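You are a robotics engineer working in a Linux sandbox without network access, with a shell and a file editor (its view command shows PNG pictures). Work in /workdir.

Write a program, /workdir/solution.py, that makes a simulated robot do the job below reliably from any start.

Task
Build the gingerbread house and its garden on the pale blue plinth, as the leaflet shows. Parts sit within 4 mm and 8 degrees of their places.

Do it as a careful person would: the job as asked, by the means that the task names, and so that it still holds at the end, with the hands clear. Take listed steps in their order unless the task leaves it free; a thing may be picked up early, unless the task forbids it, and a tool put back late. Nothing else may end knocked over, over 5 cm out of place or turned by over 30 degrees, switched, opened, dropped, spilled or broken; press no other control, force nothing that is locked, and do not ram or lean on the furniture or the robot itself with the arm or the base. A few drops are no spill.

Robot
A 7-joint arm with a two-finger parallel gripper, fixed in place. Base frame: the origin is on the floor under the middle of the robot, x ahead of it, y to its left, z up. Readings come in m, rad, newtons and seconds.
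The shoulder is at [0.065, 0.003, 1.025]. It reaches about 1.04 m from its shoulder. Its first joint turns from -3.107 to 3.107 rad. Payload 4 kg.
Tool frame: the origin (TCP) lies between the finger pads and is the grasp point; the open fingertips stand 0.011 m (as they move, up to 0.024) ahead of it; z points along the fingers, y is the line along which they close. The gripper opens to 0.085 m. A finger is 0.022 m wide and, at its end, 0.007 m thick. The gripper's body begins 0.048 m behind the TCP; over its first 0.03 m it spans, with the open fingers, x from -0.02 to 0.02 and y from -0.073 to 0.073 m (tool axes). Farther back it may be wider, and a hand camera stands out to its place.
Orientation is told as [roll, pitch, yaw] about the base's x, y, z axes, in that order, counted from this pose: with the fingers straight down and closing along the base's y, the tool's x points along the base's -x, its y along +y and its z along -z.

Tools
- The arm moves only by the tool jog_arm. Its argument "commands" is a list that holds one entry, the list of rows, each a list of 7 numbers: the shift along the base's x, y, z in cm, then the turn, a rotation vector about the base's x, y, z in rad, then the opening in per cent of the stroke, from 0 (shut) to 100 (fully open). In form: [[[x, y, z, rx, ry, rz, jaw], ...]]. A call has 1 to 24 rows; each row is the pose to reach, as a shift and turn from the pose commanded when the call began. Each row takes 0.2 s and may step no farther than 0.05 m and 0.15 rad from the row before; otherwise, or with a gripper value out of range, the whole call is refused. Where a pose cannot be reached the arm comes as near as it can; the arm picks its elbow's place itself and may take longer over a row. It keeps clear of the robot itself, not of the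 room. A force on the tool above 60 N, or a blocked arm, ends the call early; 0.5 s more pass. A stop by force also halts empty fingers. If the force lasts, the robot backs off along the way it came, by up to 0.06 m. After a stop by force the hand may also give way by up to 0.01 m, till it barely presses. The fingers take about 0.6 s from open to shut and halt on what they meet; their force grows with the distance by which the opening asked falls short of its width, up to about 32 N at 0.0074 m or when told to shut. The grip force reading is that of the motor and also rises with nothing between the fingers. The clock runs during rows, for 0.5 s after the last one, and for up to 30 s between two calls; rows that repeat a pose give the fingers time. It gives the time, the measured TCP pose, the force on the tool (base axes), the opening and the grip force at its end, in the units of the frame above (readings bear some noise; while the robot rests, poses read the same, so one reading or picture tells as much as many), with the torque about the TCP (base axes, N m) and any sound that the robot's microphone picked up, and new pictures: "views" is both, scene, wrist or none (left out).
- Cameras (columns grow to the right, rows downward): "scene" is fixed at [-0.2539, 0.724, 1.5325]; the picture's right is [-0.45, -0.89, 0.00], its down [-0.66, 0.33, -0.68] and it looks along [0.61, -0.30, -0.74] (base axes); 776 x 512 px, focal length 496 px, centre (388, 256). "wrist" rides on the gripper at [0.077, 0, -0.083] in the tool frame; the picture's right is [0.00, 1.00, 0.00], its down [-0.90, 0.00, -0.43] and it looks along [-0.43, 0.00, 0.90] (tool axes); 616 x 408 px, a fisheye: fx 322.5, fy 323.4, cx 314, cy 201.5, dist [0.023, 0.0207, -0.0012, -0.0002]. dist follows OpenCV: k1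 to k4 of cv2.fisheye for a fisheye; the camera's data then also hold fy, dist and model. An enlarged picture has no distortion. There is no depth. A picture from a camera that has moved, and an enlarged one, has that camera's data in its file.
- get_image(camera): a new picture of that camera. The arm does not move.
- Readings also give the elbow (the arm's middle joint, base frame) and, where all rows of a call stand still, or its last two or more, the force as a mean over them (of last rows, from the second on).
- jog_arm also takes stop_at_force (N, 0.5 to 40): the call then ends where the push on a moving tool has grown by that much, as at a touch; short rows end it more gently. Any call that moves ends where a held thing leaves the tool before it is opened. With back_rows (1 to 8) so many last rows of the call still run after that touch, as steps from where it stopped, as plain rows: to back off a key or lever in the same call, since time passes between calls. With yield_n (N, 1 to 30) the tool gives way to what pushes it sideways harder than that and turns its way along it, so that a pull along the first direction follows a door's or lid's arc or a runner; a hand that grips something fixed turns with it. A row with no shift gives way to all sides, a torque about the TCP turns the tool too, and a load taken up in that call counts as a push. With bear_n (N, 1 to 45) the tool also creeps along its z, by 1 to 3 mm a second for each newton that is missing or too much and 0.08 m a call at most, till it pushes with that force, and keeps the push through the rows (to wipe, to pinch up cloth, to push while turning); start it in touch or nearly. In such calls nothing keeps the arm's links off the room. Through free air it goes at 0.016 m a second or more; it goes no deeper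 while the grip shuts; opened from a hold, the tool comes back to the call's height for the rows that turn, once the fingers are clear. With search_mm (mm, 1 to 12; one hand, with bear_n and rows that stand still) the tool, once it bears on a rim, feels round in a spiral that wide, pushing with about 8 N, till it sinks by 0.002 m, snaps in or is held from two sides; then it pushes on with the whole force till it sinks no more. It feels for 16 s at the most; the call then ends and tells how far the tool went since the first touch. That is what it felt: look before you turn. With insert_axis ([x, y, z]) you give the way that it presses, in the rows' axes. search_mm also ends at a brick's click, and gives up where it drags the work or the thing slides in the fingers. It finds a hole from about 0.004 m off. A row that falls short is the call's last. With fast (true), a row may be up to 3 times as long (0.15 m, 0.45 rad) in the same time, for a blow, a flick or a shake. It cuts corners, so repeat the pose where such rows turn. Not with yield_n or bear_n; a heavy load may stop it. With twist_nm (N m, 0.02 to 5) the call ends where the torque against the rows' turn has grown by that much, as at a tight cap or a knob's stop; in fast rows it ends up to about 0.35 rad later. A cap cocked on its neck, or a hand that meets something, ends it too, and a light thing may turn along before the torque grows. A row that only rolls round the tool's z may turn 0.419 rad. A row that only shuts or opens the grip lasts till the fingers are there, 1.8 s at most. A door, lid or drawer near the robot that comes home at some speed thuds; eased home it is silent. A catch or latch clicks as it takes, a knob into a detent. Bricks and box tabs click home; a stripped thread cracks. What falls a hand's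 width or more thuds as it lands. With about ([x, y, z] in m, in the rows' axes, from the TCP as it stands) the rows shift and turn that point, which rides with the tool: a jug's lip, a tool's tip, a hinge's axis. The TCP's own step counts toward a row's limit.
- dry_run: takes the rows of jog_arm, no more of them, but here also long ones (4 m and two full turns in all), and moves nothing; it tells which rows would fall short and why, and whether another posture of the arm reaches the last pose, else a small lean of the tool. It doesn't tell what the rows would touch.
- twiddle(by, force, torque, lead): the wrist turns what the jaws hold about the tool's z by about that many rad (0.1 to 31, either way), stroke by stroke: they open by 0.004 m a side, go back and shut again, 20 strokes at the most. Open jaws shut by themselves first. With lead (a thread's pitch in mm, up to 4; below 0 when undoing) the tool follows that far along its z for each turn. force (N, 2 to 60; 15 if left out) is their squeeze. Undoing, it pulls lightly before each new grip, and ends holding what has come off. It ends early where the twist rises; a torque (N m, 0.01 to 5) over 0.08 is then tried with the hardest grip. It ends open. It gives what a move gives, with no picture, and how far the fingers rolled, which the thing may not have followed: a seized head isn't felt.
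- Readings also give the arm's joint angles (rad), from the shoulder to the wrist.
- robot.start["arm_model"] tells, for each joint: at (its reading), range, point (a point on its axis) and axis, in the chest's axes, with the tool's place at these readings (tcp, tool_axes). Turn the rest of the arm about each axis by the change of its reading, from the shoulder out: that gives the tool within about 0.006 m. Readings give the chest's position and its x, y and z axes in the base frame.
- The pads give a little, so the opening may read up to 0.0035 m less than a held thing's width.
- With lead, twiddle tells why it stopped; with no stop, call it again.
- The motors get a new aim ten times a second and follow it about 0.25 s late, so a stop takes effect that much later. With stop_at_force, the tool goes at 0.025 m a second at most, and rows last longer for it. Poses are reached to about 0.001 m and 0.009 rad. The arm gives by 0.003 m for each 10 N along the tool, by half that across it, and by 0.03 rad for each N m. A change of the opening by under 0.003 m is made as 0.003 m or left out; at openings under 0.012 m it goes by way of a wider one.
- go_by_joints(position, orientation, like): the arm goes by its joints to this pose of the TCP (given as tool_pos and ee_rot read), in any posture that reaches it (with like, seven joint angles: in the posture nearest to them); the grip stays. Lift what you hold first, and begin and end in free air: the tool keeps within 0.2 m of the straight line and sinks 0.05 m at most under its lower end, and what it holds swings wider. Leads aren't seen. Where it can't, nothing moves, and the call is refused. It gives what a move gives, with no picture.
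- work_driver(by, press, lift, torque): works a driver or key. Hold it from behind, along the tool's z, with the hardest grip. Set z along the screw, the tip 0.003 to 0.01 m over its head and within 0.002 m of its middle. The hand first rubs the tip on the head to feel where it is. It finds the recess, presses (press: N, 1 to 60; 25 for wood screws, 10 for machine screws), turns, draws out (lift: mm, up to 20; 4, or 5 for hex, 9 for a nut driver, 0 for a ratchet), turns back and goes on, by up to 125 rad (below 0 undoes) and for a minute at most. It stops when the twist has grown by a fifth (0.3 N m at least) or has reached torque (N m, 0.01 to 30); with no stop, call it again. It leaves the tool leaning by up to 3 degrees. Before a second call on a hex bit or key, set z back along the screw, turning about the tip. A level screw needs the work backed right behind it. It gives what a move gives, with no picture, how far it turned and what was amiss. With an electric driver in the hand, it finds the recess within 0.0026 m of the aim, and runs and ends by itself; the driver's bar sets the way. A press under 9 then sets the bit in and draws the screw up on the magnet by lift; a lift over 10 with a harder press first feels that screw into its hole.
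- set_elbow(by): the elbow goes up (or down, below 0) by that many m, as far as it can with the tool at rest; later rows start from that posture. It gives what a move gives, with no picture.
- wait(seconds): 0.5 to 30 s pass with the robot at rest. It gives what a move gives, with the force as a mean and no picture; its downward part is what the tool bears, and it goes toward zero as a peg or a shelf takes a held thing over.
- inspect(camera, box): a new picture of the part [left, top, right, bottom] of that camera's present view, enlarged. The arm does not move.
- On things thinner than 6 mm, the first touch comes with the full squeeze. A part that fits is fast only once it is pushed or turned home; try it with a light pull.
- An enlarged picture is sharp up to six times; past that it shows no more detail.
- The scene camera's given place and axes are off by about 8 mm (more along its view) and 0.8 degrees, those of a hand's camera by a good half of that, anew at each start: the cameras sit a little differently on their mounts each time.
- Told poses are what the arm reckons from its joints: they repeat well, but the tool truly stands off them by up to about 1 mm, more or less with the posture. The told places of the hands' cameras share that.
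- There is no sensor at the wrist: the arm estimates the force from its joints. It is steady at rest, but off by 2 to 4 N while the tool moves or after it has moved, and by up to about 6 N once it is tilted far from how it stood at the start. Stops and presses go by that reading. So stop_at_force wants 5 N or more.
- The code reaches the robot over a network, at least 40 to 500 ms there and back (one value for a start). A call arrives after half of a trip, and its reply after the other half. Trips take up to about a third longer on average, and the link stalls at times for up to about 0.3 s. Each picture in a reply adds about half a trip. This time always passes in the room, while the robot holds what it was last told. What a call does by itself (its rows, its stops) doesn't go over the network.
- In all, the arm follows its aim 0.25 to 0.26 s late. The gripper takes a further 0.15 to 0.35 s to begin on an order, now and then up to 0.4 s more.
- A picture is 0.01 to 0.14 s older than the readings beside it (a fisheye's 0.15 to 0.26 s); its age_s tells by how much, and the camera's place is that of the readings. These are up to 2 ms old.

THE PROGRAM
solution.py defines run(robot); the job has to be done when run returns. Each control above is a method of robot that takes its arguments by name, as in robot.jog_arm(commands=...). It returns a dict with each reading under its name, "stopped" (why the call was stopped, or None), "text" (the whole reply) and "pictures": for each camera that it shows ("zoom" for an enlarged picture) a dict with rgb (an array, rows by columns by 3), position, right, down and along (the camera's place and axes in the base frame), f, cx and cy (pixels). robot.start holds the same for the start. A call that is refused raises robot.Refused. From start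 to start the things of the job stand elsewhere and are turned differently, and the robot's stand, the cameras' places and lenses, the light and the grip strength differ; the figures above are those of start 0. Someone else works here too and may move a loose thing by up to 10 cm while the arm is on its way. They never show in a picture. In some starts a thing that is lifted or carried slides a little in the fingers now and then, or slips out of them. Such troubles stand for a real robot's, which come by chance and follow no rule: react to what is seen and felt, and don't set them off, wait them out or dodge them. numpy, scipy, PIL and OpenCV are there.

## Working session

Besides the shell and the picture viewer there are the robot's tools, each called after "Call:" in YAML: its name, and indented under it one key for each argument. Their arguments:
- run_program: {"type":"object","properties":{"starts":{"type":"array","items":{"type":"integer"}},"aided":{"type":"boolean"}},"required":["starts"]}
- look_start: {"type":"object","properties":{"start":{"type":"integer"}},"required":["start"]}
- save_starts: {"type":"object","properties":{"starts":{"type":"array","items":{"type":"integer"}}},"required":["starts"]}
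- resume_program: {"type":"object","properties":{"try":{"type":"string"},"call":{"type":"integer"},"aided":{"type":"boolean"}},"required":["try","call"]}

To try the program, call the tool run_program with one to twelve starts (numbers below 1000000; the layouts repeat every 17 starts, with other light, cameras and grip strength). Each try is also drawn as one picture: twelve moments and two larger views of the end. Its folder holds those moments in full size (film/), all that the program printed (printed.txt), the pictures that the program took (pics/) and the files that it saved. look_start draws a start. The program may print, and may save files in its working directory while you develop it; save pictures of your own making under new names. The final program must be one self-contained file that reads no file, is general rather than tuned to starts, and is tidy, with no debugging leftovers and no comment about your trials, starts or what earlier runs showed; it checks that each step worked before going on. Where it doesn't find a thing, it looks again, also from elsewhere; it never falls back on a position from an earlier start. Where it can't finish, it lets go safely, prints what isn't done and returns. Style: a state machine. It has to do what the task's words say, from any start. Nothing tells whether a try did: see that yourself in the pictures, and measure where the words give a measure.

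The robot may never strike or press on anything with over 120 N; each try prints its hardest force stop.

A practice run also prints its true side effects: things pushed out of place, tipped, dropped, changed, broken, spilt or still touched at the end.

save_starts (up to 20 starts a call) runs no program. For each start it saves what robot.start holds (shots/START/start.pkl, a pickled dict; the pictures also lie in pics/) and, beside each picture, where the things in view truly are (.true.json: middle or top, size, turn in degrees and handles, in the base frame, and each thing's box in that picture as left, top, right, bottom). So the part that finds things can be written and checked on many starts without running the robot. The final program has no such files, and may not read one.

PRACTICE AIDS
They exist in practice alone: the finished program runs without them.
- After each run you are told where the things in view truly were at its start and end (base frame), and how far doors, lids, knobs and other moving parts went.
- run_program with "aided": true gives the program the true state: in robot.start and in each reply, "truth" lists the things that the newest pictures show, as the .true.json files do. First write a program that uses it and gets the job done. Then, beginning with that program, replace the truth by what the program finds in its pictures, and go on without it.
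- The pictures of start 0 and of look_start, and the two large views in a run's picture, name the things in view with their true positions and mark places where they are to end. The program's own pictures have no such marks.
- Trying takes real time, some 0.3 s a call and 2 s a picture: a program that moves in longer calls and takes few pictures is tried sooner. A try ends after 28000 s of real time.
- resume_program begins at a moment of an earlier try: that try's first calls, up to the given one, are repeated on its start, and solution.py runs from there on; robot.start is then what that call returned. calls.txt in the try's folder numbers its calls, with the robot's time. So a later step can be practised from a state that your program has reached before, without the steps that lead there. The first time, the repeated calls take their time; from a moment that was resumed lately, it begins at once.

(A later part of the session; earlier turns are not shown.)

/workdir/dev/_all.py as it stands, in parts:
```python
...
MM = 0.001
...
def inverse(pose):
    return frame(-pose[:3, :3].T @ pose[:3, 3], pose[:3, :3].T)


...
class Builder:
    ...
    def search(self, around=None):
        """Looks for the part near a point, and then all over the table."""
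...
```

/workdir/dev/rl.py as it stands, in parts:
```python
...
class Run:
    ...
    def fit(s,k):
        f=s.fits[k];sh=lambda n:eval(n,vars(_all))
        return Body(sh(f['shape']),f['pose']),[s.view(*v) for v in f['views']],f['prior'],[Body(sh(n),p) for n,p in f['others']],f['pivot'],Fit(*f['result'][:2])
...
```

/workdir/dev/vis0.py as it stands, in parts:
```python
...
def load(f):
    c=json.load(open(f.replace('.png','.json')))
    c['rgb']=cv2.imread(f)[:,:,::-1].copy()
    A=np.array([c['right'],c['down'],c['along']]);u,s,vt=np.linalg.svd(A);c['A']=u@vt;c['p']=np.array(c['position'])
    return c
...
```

View /workdir/pics/m.png

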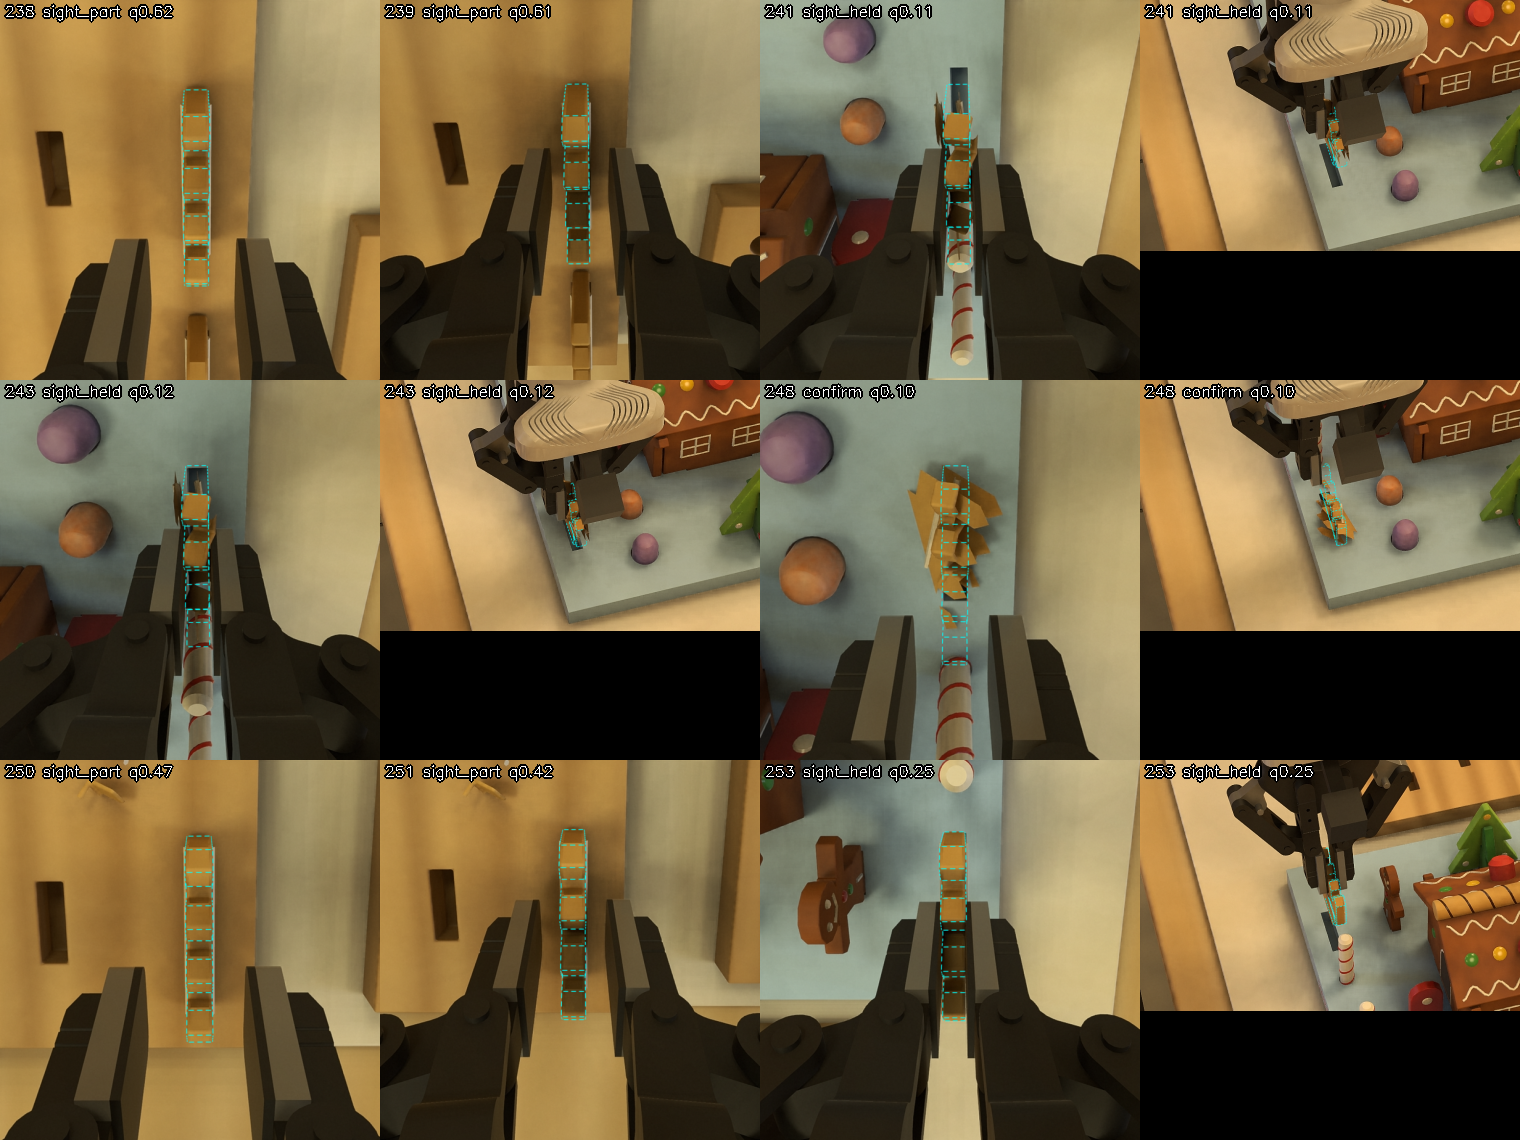

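```bash
cd /workdir; cat src/e_arm.py; cat dev/t53.py; ls dev; ls runs | sed 's/_start.*//' | uniq -c | tr '\n' ' '
```

```text
# ---------------------------------------------------------------------------------------------------- the arm

DOWN = np.diag([-1.0, 1.0, -1.0])
UPPER_ARM, FOREARM, WRIST, LONGEST = 0.4208, 0.3144, 0.3095, 0.729
STROKE = 85.0
ARM_LINKS = [Shape([(lathed([(60, -60), (60, length / MM + 60)], 8), "white")]) for length in (UPPER_ARM, FOREARM)]


class Stopped(Exception):
    """A move ended before its goal."""


class Arm:
    """Moves the tool; keeps the readings, the commanded pose (`aim`) and where the last move began (`origin`)."""

    def __init__(self, robot):
        self.robot = robot
        model = robot.start["arm_model"]
        self.ranges = np.array(model["range"])
        self.shoulder = np.array(robot.start["chest position"]) + [*model["point"][0][:2], model["point"][1][2]]
        self._read(robot.start)
        self.aim = self.origin = self.pose
        self.opening, self.arrivals = STROKE, 0

    def _read(self, reply):
        self.pose = frame(reply["tool_pos"], Rotation.from_euler("xyz", reply["ee_rot"]).as_matrix() @ DOWN)
        self.joints, self.elbow = np.array(reply["joint angles"]), np.array(reply["elbow"])
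        self.force = np.array(reply["contact_force"])
        self.width, self.squeeze = reply["gripper_width"] / MM, reply["grip_force"]
        if reply["stopped"]:
            self.aim, self.arrivals = self.pose, 0
            raise Stopped(reply["stopped"])

    def joints_for(self, pose):
        """Joint angles that reach a pose with the elbow at its highest."""
        reach = pose[:3, 3] - WRIST * pose[:3, 2] - self.shoulder
        bend = math.acos(np.clip((reach @ reach - UPPER_ARM ** 2 - FOREARM ** 2) / (2 * UPPER_ARM * FOREARM), -1, 1))
        heading = math.atan2(reach[1], reach[0])
        lift = (math.atan2(math.hypot(*reach[:2]), reach[2])
                - math.atan2(FOREARM * math.sin(bend), UPPER_ARM + FOREARM * math.cos(bend)))
        rest = (turn(UP * heading) @ turn(Y_AXIS * (lift + bend))).T @ pose[:3, :3]
        roll, flex = -math.atan2(rest[1, 2], rest[0, 2]), math.acos(np.clip(rest[2, 2], -1, 1))
        spin = math.pi - math.atan2(rest[2, 1], -rest[2, 0])
        if abs(roll) > 1.9:
            roll, flex, spin = wrapped(roll + math.pi), -flex, spin + math.pi
        return np.array([heading, lift, 0, bend, roll, flex, wrapped(spin)])

    def slack(self, pose):
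        """How far, in rad, the joints stay from their limits and the elbow from being straight, at a pose.

        The last joint is left out: a small swing of the elbow makes up for what it lacks of a whole turn.
        """
        joints = self.joints_for(pose)
        return min((joints - self.ranges[:, 0])[:6].min(), (self.ranges[:, 1] - joints)[:6].min(), joints[3] - 0.2)

    def within_reach(self, pose):
        """A pose, drawn in toward the shoulder if the arm would have to be straight for it."""
        reach = pose[:3, 3] - WRIST * pose[:3, 2] - self.shoulder
        spare = math.sqrt(LONGEST ** 2 - reach[2] ** 2) - math.hypot(*reach[:2])
        return shifted(pose, unit(reach * [1, 1, 0]) * min(0.0, spare))

    def course(self, start, goal):
        """Poses on the straight line to a goal, turning the way round that the joints allow."""
        first, last = self.joints_for(start), self.joints_for(goal)
        first, last = (np.array([j[0], j[1] + j[3], j[5] * math.sin(j[4]), j[5] * math.cos(j[4]), j[4] + j[6]])
                       for j in (first, last))
        twist = self.joints[4] + self.joints[6]
        first[4] = twist + wrapped(first[4] - twist)
        count = 1 + int(max(np.linalg.norm(goal[:3, 3] - start[:3, 3]) / 0.02, np.abs(last - first).max() / 0.15))
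        poses = []
        for share in np.linspace(0, 1, count + 1)[1:]:
            heading, dip, *flex, twist = first + share * (last - first)
            rotation = turn(UP * heading) @ turn(Y_AXIS * dip) @ turn([*flex, 0]) @ turn(UP * (math.pi - twist))
            poses.append(self.within_reach(frame(start[:3, 3] + share * (goal[:3, 3] - start[:3, 3]), rotation)))
        return poses

    def links(self):
        """The upper arm and the forearm where they now are."""
        ends = [self.shoulder, self.elbow, placed(self.pose, -WRIST * UP)]
        return [Body(link, frame(start, turn(turn_between(UP, end - start))))
                for link, start, end in zip(ARM_LINKS, ends, ends[1:])]

    def _jog(self, poses, **options):
        rows = [[*(pose[:3, 3] - self.aim[:3, 3]) * 100, *turn_of(pose[:3, :3] @ self.aim[:3, :3].T),
                 100 * self.opening / STROKE] for pose in poses]
        reply = self.robot.jog_arm(commands=[np.array(rows).tolist()], **options)
        self._read(reply)
        self.aim = self.pose if "out of reach" in reply["text"] else poses[-1]

    def follow(self, poses, speed=0.18, **options):
        """Goes through the poses, starting and stopping softly; tells whether the tool got to the last one.

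        The robot doesn't tell its commanded pose, so after each plain move `aim` is drawn toward the measured pose.
        """
        poses = [self.aim, *poses]
        rows_to = np.cumsum([0] + [max(np.linalg.norm(b[:3, 3] - a[:3, 3]) / (0.2 * speed),
                                       np.linalg.norm(turn_of(b[:3, :3] @ a[:3, :3].T)) / 0.11, 1e-6)
                                   for a, b in zip(poses, poses[1:])])
        positions = interp1d(rows_to, [pose[:3, 3] for pose in poses], axis=0)
        rotations = Slerp(rows_to, Rotation.from_matrix([pose[:3, :3] for pose in poses]))
        stops = np.linspace(0, rows_to[-1], math.ceil(rows_to[-1] / 20) + 1)
        for begin, end in zip(stops, stops[1:]):
            steps = np.r_[0.35, 0.7, np.ones(max(0, math.ceil(end - begin - 2.1))), 0.7, 0.35]
            marks = np.minimum(begin + np.cumsum(steps) / steps.sum() * (end - begin), rows_to[-1])
            rows = [frame(positions(mark), rotations(mark).as_matrix()) for mark in marks]
            self._jog(rows, **options)
            miss = motion_of(inverse(rows[-1]) @ self.pose)
            short = np.linalg.norm(miss[:3]) > 3 * MM or np.linalg.norm(miss[3:]) > 0.025
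            if not options:
                self.arrivals = 0 if short else self.arrivals + 1
                self.aim = between(self.aim, self.pose, max(0.08, 1 / (self.arrivals + 1)))
            if short:
                return False
        return True

    def move(self, *poses, speed=0.12, **options):
        """Goes through the poses in straight lines."""
        self.origin = self.aim
        if not self.follow(poses, speed, **options) and not self.follow(poses[-1:], speed / 2, **options):
            raise Stopped("the arm fell short of its goal")

    def feel(self, pose, speed, force):
        """Goes toward a pose until it meets a force; tells whether the way was free."""
        self.origin = self.aim
        try:
            return self.follow([pose], speed, stop_at_force=force)
        except Stopped:
            return False

    def back_off(self):
        """Goes a short way back toward where the last move began."""
        way = np.linalg.norm((self.origin - self.aim)[:3, 3])
        self.move(between(self.aim, self.origin, 25 * MM / max(way, 25 * MM)), speed=0.04)

    def travel(self, poses):
        """Goes a long way through free air with the elbow up; an arm that has wound itself up unwinds high above."""
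        self.origin = shifted(self.aim, 0.2 * UP)
        for _ in range(3):
            arrived = self.follow(poses)
            if abs(self.joints[2]) > 0.25 or not arrived:
                self._read(self.robot.set_elbow(by=0.4))
            if arrived and abs(self.joints[2]) < 1.2:
                return
            misses = [np.linalg.norm(motion_of(inverse(pose) @ self.pose) * [5, 5, 5, 1, 1, 1]) for pose in poses]
            poses = poses[np.argmin(misses):]
        self.follow([self.aloft(self.aim)])
        self.swing(self.aloft(poses[-1]))
        self.move(poses[-1])

    def aloft(self, pose):
        """A pose, lifted to the height of the shoulder."""
        return self.within_reach(shifted(pose, max(0.0, self.shoulder[2] - pose[2, 3]) * UP))

    def swing(self, goal):
        """Goes by the joints, into the posture with the elbow at its highest."""
        angles = Rotation.from_matrix(goal[:3, :3] @ DOWN).as_euler("xyz")
        self._read(self.robot.go_by_joints(position=goal[:3, 3].tolist(), orientation=angles.tolist(),
                                           like=self.joints_for(goal).tolist()))
        self.aim = goal

    def grip(self, opening):
        """Drives the fingers to an opening in mm."""
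        self.opening = opening
        try:
            self._jog([self.aim] * 3)
        except Stopped:
            self._jog([self.aim] * 3)

    def rest(self):
        """Lets the arm settle, so that the next picture shows it where the readings say."""
        self._jog([self.aim])


class Cameras:
    """Takes pictures and corrects them for how each camera truly sits and renders colours."""

    def __init__(self, robot, arm):
        self.robot, self.arm = robot, arm
        self.lenses = {name: View(picture) for name, picture in robot.start["pictures"].items()}
        self.mount = inverse(arm.pose) @ self.lenses["wrist"].pose
        self.errors = {name: np.eye(4) for name in self.lenses}
        self.whites = dict.fromkeys(self.lenses)

    def _view(self, camera, picture):
        view, opening = View(picture), round(self.arm.width)
        view.pose, view.white = view.pose @ self.errors[camera], self.whites[camera]
        view.blockers = [Body(hand(opening, camera == "scene"), self.arm.pose)]
        view.blockers += self.arm.links() if camera == "scene" else []
        return view

    def whole(self, camera):
        return self._view(camera, self.robot.get_image(camera=camera)["pictures"][camera])

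    def close_up(self, camera, points, least=90):
        """An enlarged picture that holds the points, or the whole picture if they lie outside it."""
        lens = self.lenses[camera]
        if camera == "wrist":
            lens.pose = self.arm.pose @ self.mount
        pixels = lens.project(placed(lens.pose @ inverse(lens.pose @ self.errors[camera]), points))
        low, high = np.maximum(pixels.min(0), 0), np.minimum(pixels.max(0), lens.size)
        if (high - low).min() <= 0:
            return self.whole(camera)
        half = np.minimum(max((high - low).max() * 0.55, least / 2), lens.size / 2)
        middle = np.clip((low + high) / 2, half, lens.size - half)
        corners = [int(value) for value in (*middle - half, *middle + half)]
        return self._view(camera, self.robot.inspect(camera=camera, box=corners)["pictures"]["zoom"])

    def tool_for(self, target, distance, heading, tilt, above=0.12):
        """The tool's pose from which the wrist camera sees a target `above` rad over the middle of its picture.

        It looks from a distance, toward a heading and tilted from straight down by an angle.
        """
        level = turn(UP * heading)
        sight = level @ [math.sin(tilt), 0, -math.cos(tilt)]
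        rotation = level @ turn(-Y_AXIS * (tilt + above)) @ np.array([[0, 1, 0], [1, 0, 0], [0, 0, -1.0]])
        return frame(target - distance * sight, rotation) @ inverse(self.mount)
import glob,re,sys
for d in sorted(glob.glob('/workdir/runs/'+sys.argv[1]+'*/log.txt')):
    L=open(d).read().split('\n');part=None;out=[];on=False
    for l in L:
        m=re.match(r'\[(\d+) .*?\] (\w+) (.*)',l)
        if m:
            c,st,rest=m.groups()
            if st in('reach','examine'): part=rest.split(' w')[0].strip()
            if part=='ridge roll' and st in('carry','release'): out.append(st[0]+re.search(r'w(\S+) g(\S+)',rest).expand(r'\1/\2'))
            if part=='ridge roll' and st=='grip': out.append('|g'+re.search(r' g(\S+) pk',rest).group(1))
        elif part=='ridge roll' and 'ask' in l and '->' in l: out.append(l.strip()[4:].replace(' -> ','>'))
        elif part=='ridge roll' and 'left the tool' in l: out.append('LEFT')
    print(d.split('/')[-2].replace('_start','_'),' '.join(out))
_all.py
cols.pkl
e1.py
e2.py
e3.py
e4.py
e5.py
ed.py
kits.pkl
lay.py
lc.sh
ld.py
lg.py
lib0.py
lo.sh
loose0.pkl
mk.py
mont.py
rl.py
rw.py
sm.sh
t1.py
t10.py
t11.py
t12.py
t13.py
t14.py
t15.py
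t16.py
t17.py
t18.py
t19.py
t2.py
t20.py
t21.py
t22.py
t23.py
t24.py
t25.py
t26.py
t27.py
t28.py
t29.py
t3.py
t30.py
t31.py
t32.py
t33.py
t34.py
t35.py
t36.py
t37.py
t38.py
t39.py
t4.py
t40.py
t41.py
t42.py
t43.py
t44.py
t45.py
t46.pkl
t46.py
t47.pkl
t47.py
t48.py
t49.py
t5.py
t50.py
t51.py
t52.py
t53.py
t54.out
t54.py
t55.py
t56.py
t6.py
t7.py
t8.py
t9.py
vis0.py
x_grip.py
x_look.py
x_roll.py
x_roll2.py
x_roll3.py
x_roll4.py
x_survey.py
x_tmp.py
x_unc.py
z_dev.py
      1 002       1 003       1 004       1 005       1 006       1 007       1 008       1 009       1 010       1 011       2 012       8 013       1 014       3 015       3 016       6 017       4 018       8 019       6 020       2 021       1 022       6 023      11 024       1 025      10 026       2 027      10 028      10 029      12 030       1 031       1 032       1 033       1 034       4 035      10 036 
```

```bash
cd /workdir; cat dev/mk.py; ls dev/x_* src; cat dev/notes* NOTES* 2>/dev/null | head -50
```

```text
"""mk.py [stop=N] [resume=RUNDIR:K] [final]"""
import sys,glob,pickle
o=dict(a.split('=') if '=' in a else (a,1) for a in sys.argv[1:])
s=''.join(open(f).read() for f in sorted(glob.glob('/workdir/src/[a-y]_*.py')))
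if 'final' not in o:
    s+=open('/workdir/dev/z_dev.py').read()
    if 'stop' in o: s+=f"STOP_AFTER={o['stop']}\n"
    if 'skip' in o: s+='SKIP=True\n'
    if 'resume' in o:
        d,k=o['resume'].split(':');d=glob.glob(f'/workdir/runs/{d}*')[0];L=pickle.load(open(d+'/log.pkl','rb'))
        S=[x for x in L['snaps'] if sum(q[1] for q in x['parts'])==int(k)][0] if not k.startswith('c') else [x for x in L['snaps'] if x['calls']==int(k[1:])][0]
        S['start']=L['start'];s+=f"RESUME={pickle.dumps(S).hex()!r}\n";print(d,'call',S['calls'])
    if 'extra' in o: s+=open('/workdir/dev/'+o['extra']).read()
open('/workdir/solution.py','w').write(s);compile(s,'s','exec')
dev/x_grip.py
dev/x_look.py
dev/x_roll.py
dev/x_roll2.py
dev/x_roll3.py
dev/x_roll4.py
dev/x_survey.py
dev/x_tmp.py
dev/x_unc.py

src:
a_geometry.py
b_kit.py
c_vision.py
e_arm.py
f_parts.py
h_plan.py
i_builder.py
```

```bash
cd /workdir; cat dev/z_dev.py; cat dev/x_grip.py; cat dev/x_roll4.py
```

```text
# ==== DEV
import pickle, time, sys, traceback
LOG = {'fits': [], 'views': [], 'snaps': [], 'truth': []}
_txt = open('log.txt', 'w')
np.set_printoptions(suppress=True, linewidth=200)
NAMES = {id(v): k for k, v in list(globals().items()) if isinstance(v, Shape)}
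NAMES.update({id(v): f'FIXTURES[{k}]' for k, v in enumerate(FIXTURES)})
CUR = {'state': '', 'calls': 0, 'time': 0, 'pics': 0, 'b': None}
def say(*a): print(*a, file=_txt, flush=True)
class Spy:
    def __init__(self, robot): self._r = robot; self.start = robot.start; self.Refused = robot.Refused
    def __getattr__(self, name):
        def call(**k):
            CUR['calls'] += 1
            try: r = getattr(self._r, name)(**k)
            except self._r.Refused as e:
                say('   REFUSED', name, str(e)[:200]); raise
            CUR['time'] = r.get('time_s', CUR['time']); CUR['pics'] += len(r.get('pictures') or {})
            if r.get('stopped'): say('   STOPPED', name, r['stopped'][:70], r.get('tool_pos'), r.get('contact_force'), r.get('gripper_width'), r.get('grip_force'))
            if r.get('sound') or 'sound' in r.get('text', '').lower(): say('   SOUND', r.get('sound'), r['text'][-200:].replace('\n', ' '))
            if r.get('truth'): LOG['truth'].append((CUR['calls'], r['truth']))
            return r
        return call
_view0 = Cameras._view
def _view1(self, camera, picture):
    v = _view0(self, camera, picture); v.index = len(LOG['views'])
    LOG['views'].append(dict(n=CUR['pics'], call=CUR['calls'], camera=camera, pose=v.pose, focal=v.focal, centre=v.centre, fisheye=v.fisheye, white=v.white,
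        tool=self.arm.pose, width=self.arm.width, elbow=self.arm.elbow, shoulder=self.arm.shoulder, state=CUR['state'], sum=int(v.rgb.sum())))
    return v
Cameras._view = _view1
def _note(who, body, views, others, pivot, prior, pose, text, **more):
    b = CUR['b']; d = motion_of(inverse(body.pose) @ pose)
    LOG['fits'].append(dict(who=who, state=CUR['state'], part=b.part and b.part.name, shape=NAMES[id(body.shape)], pose=body.pose, prior=prior, pivot=pivot,
        views=[(v.index, v.pose, v.white, v.blockers[0].pose) for v in views], others=[(NAMES[id(o.shape)], o.pose) for o in others], **more))
    say(f"   fit{len(LOG['fits'])-1} {who} {NAMES[id(body.shape)]} {text} d{(d[:3]/MM).round(1)}{(d[3:]/DEG).round(1)}")
_fit0 = fit
def fit(body, views, prior, others=(), pivot=None):
    r = _fit0(body, views, prior, others, pivot)
    who = sys._getframe(1).f_code.co_name
    if who in ('calibrate', 'register_scene', 'sight_plinth'): _note(who.replace('plinth', 'held'), body, views, others, pivot, prior, r.pose, f'q{r.quality:.2f}', result=tuple(r))
    return r
_track0 = track
def track(body, views, others, pivot, usual, possible, limit=math.inf):
    r = _track0(body, views, others, pivot, usual, possible, limit)
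    _note(sys._getframe(2).f_code.co_name, body, views, others, pivot, usual, r.pose, f'm{r.merit:.2f}', result=(r.pose, r.merit, 0, usual), possible=possible, shade=views[0].shade if views else 0)
    return r
def _tell(name):
    f = getattr(Bench, name)
    def g(self, part, *a, **k):
        r = f(self, part, *a, **k)
        if sys._getframe(1).f_code.co_name != '<genexpr>':
            K = None if r.pose is None else inverse(self.kit) @ r.pose
            say(f'   {name} {part.name} m{r.merit:.2f}', '' if K is None else f'{(placed(K, part.shape.middle)/MM).round()} up{K[2,:3].round(1)} x{K[:3,0].round(1)}')
        return r
    setattr(Bench, name, g)
for _n in ('locate', 'seated', 'at_rest'): _tell(_n)
_grip0 = Arm.grip
def _grip1(self, o):
    _grip0(self, o)
    if CUR['state'] == 'grip' and self.squeeze > .25: say(f'   ask {o:.1f} -> {self.width:.1f}/{self.squeeze:.1f}')
Arm.grip = _grip1
_follow0 = Arm.follow
def _follow1(self, poses, *a, **k):
    ok = _follow0(self, poses, *a, **k)
    if not ok: say('   SHORT', (motion_of(inverse(poses[-1]) @ self.pose)).round(3), self.joints.round(2), self.joints_for(self.pose).round(2))
    return ok
Arm.follow = _follow1
def _snap(b):
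    return dict(calls=CUR['calls'], kit=b.kit, errors=dict(b.cameras.errors), whites=dict(b.cameras.whites), parts=[(p.pose, p.done) for p in b.bench.parts],
                opening=b.arm.opening, aim=b.arm.aim, arrivals=b.arm.arrivals)
def _wrap(name):
    f = getattr(Builder, name)
    @functools.wraps(f)
    def g(self, *a, **k):
        CUR['state'] = name; p = self.part
        if name == 'choose':
            LOG['snaps'].append(_snap(self)); pickle.dump(LOG, open('log.pkl', 'wb'))
            q = next((q for q in self.bench.parts if not q.done), None)
            if SKIP and q and self.attempts[q.name] >= 2: q.done = True; print('SKIPPED', q.name); say('SKIPPED', q.name)
            if sum(q.done for q in self.bench.parts) >= STOP_AFTER: return self.finish
        s = ''
        if p is not None and p.pose is not None and self.plan is not None and name in ('align', 'insert', 'withdraw', 'release', 'check', 'choose'):
            d = motion_of(inverse(self.plan.place.goal) @ p.pose); s = f'off{(d[:3]/MM).round(1)}{(d[3:]/DEG).round(1)} done={p.done}'
        if name == 'grip' and self.plan:
            P = self.plan; K = inverse(self.kit) @ P.pick.pose @ P.grasp.pose; T = inverse(self.kit) @ P.place.goal @ P.grasp.pose
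            s = f'plan {P.cost:.1f} g{P.grasp.cost:.1f} pk{P.pick.cost:.1f} z{K[:3,2].round(1)} x{K[:3,0].round(1)} -> z{T[:3,2].round(1)} x{T[:3,0].round(1)} r{len(P.place.route)} {P.final}'
        say(f"[{CUR['calls']} t{CUR['time']:.0f} c{time.process_time():.0f}] {name} {p.name if p and name in ('reach','examine','search','choose') else ''} w{self.arm.width:.1f} g{self.arm.squeeze:.1f} F{self.arm.force.round(0)} {s}")
        return f(self, *a, **k)
    setattr(Builder, name, g)
STOP_AFTER = 99
SKIP = False
RESUME = None
def run(robot):
    for n in STATES:
        if hasattr(Builder, n): _wrap(n)
    if RESUME:
        S = pickle.loads(bytes.fromhex(RESUME)); now = robot.start; spy = Spy(robot); spy.start = S['start']; CUR['calls'] = S['calls']
        b = CUR['b'] = Builder(spy); b.arm._read({**now, 'stopped': None})
        b.kit = S['kit']; b.cameras.errors, b.cameras.whites = S['errors'], S['whites']; b.arm.opening, b.arm.aim, b.arm.arrivals = S['opening'], S['aim'], S['arrivals']
        b.bench = Bench(b.kit); b.planner = Planner(b.arm, b.cameras, b.bench)
        for p, (pose, done) in zip(b.bench.parts, S['parts']): p.pose, p.done = pose, done
        b.find_kit = b.choose
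    else:
        b = CUR['b'] = Builder(Spy(robot))
    LOG['start'] = {k: v for k, v in b.robot.start.items() if k not in ('pictures', 'truth', 'text')}
    LOG['start']['pictures'] = {k: {**v, 'rgb': np.zeros(np.shape(v['rgb']), np.uint8)[:, :, :0]} for k, v in b.robot.start['pictures'].items()}
    try: b.run()
    except Exception: traceback.print_exc(); say(traceback.format_exc())
    finally:
        if b.bench: LOG['snaps'].append(_snap(b))
        pickle.dump(LOG, open('log.pkl', 'wb'))
STATES = 'find_kit calibrate survey choose search examine reach grip lift carry approach align insert withdraw release check let_go lost recover review finish set_aside check_plinth'.split()
_parts0=parts_in_order
def parts_in_order():
    P=_parts0()
    for p in P: p.done = p.name not in ('purple gumdrop','right candy stick','left roof panel','chimney')
    return P
def _g(self):
    a=self.arm; w=self.plan.grasp.width; say('SWEEP',self.part.name,w)
    for d in (0.3,0.5,0.7,0.9,1.1,1.3,1.5,1.7,2.0):
        s=f'SWEEP {d}:'
        for k in range(3):
            a.grip(w-d); s+=f' {a.width:.1f}/{a.squeeze:.1f}'
            a.grip(w+6+k*.37)
        say(s)
    a.grip(w+12); a.move(shifted(a.aim,60*MM*UP)); self.part.done=True
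    return self.choose
Builder.grip=_g
def _pl(self,part):
    def work_out(grasp, least):
        pick=self.pick(part,grasp,100-least)
        return pick and Plan(least+pick.cost,grasp,pick,Place(0,part.pose,[],None,0),(),False)
    return cheapest([(g.cost,functools.partial(work_out,g)) for g in part.kind.grasps])
Planner.plan=_pl
_parts0=parts_in_order
def parts_in_order():
    P=_parts0()
    for p in P: p.done = p.name not in ('ridge roll',)
    return P
def _pl(self,part):
    def work_out(grasp, least):
        pick=self.pick(part,part.pose,grasp,45-least)
        return pick and Plan(least+pick.cost,grasp,pick,Place(0,part.pose,[],(),None,0),False)
    return cheapest([(g.cost,functools.partial(work_out,g)) for g in part.kind.grasps])
Planner.plan=_pl
def _ramp(a, ops, xyz=None):
    rows=[[*(xyz[k] if xyz else (0,0,0)),0,0,0,100*o/STROKE] for k,o in enumerate(ops)]; a.opening=ops[-1]
    r=a.robot.jog_arm(commands=[rows])
    try: a._read(r); s=''
    except Stopped: s='LEFT'
    return f'{a.width:.1f}/{a.squeeze:.1f}{s}'
def _g(self):
    a=self.arm; p=self.part; K=inverse(self.kit)
    base=a.aim; tip=(placed(K@a.aim,[0,0,fingertip(12)*MM])/MM)[2]; axis=(placed(K,p.body.middle)/MM)[2]
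    a.move(raised(base,axis-3-tip),speed=.02); a.rest(); base=a.aim
    say('SWEEP at',(placed(K,p.body.middle)/MM).round(1))
    path=[(0,0,.3),(0,0,1),(0,0,3),(0,0,6),(1,0,7),(3.5,0,7),(4.5,0,7),(4.5,1,7),(4.5,3.5,7),(4.5,4.5,7),(3.5,3.5,7),(1,1,7),(0,0,7),(0,0,6),(0,0,3),(0,0,1),(0,0,.3),(0,0,0),(0,0,0)]
    for o,n in SEQS:
        s=f'SWEEP {o}: '
        for k in range(n):
            s+=_ramp(a,[o]*3); r=_ramp(a,[o]*len(path),path); s+=','+r+' '
            if 'LEFT' in r: say(s); a.grip(26); return None
            _ramp(a,[26]*2)
        say(s)
    a.move(shifted(a.aim,60*MM*UP))
    return None
Builder.grip=_g
```

```bash
cd /workdir/dev; cat > t57.py <<'E'
"""plate grips: ask, width, force, lateral offset"""
from rl import *
import re,collections
rows=[]
for d in sorted(glob.glob('/workdir/runs/0*/log.txt')):
    name=d.split('/')[-2]
    if int(name[:3])<17: continue
    try: L=pickle.load(open(d.replace('log.txt','log.pkl'),'rb'))
    except Exception: continue
    part=None;last=None;n=0;w0=None
    for l in open(d):
        m=re.match(r'\[(\d+) .*?\] (\w+) (.*)',l)
        if m:
            c,st,rest=m.groups()
            if st in('reach','examine'): part=rest.split(' w')[0].strip()
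            if st=='grip': n=0;w0=float(re.search(r'w(\S+) g',rest).group(1))
        m=re.match(r'\s*fit(\d+) sight_part',l)
        if m: last=int(m.group(1))
        m=re.match(r'\s*ask (\S+) -> (\S+)/(\S+)',l)
        if m and 5.5<float(m.group(1))<6.9 and 'candy' not in part:
            f=L['fits'][last];v=L['views'][f['views'][0][0]];sh=eval(f['shape'],vars(_all))
            held=inverse(v['tool'])@f['result'][0]
            # where the plate's mid-plane crosses the tool's y axis at the fingertips
            nrm=held[:3,1];p=held[:3,3];q=np.array([0,0,18*MM]);off=((p-q)@nrm)/nrm[1]
            rows.append((name,part,n,float(m.group(1)),float(m.group(2)),float(m.group(3)),off/MM,np.degrees(nrm[0]*np.sign(nrm[1])),np.degrees(nrm[2]*np.sign(nrm[1])),w0));n+=1
pickle.dump(rows,open('t57.pkl','wb'))
print(len(rows),collections.Counter(r[3] for r in rows))
A=[r for r in rows if abs(r[3]-6.15)<.1]
f=np.array([r[5] for r in A]);print(np.histogram(f,[0,1,1.5,2,2.5,3,3.5,4,4.5,5,6,8,40]))
print(collections.Counter(r[4] for r in A))
for r in A:
    if r[5]>4.6 or r[4]>7.3: print(r)
o=np.array([r[6] for r in A]);print('off',np.percentile(o,[0,1,5,25,50,75,95,99,100]).round(2))
for p in sorted({r[1] for r in A}):
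    B=[r for r in A if r[1]==p];print(p,len(B),'f',np.percentile([r[5] for r in B],[5,50,95,100]).round(1),'retry',sum(r[2]>0 for r in B),'|off|',np.percentile([abs(r[6]) for r in B],[50,90,100]).round(2),'yaw',np.percentile([abs(r[7]) for r in B],[50,100]).round(1))
E
python t57.py
```

```text
Traceback (most recent call last):
  File "/workdir/dev/t57.py", line 21, in <module>
    f=L['fits'][last];v=L['views'][f['views'][0][0]];sh=eval(f['shape'],vars(_all))
                                                                             ^^^^
NameError: name '_all' is not defined. Did you mean: 'all'?
```

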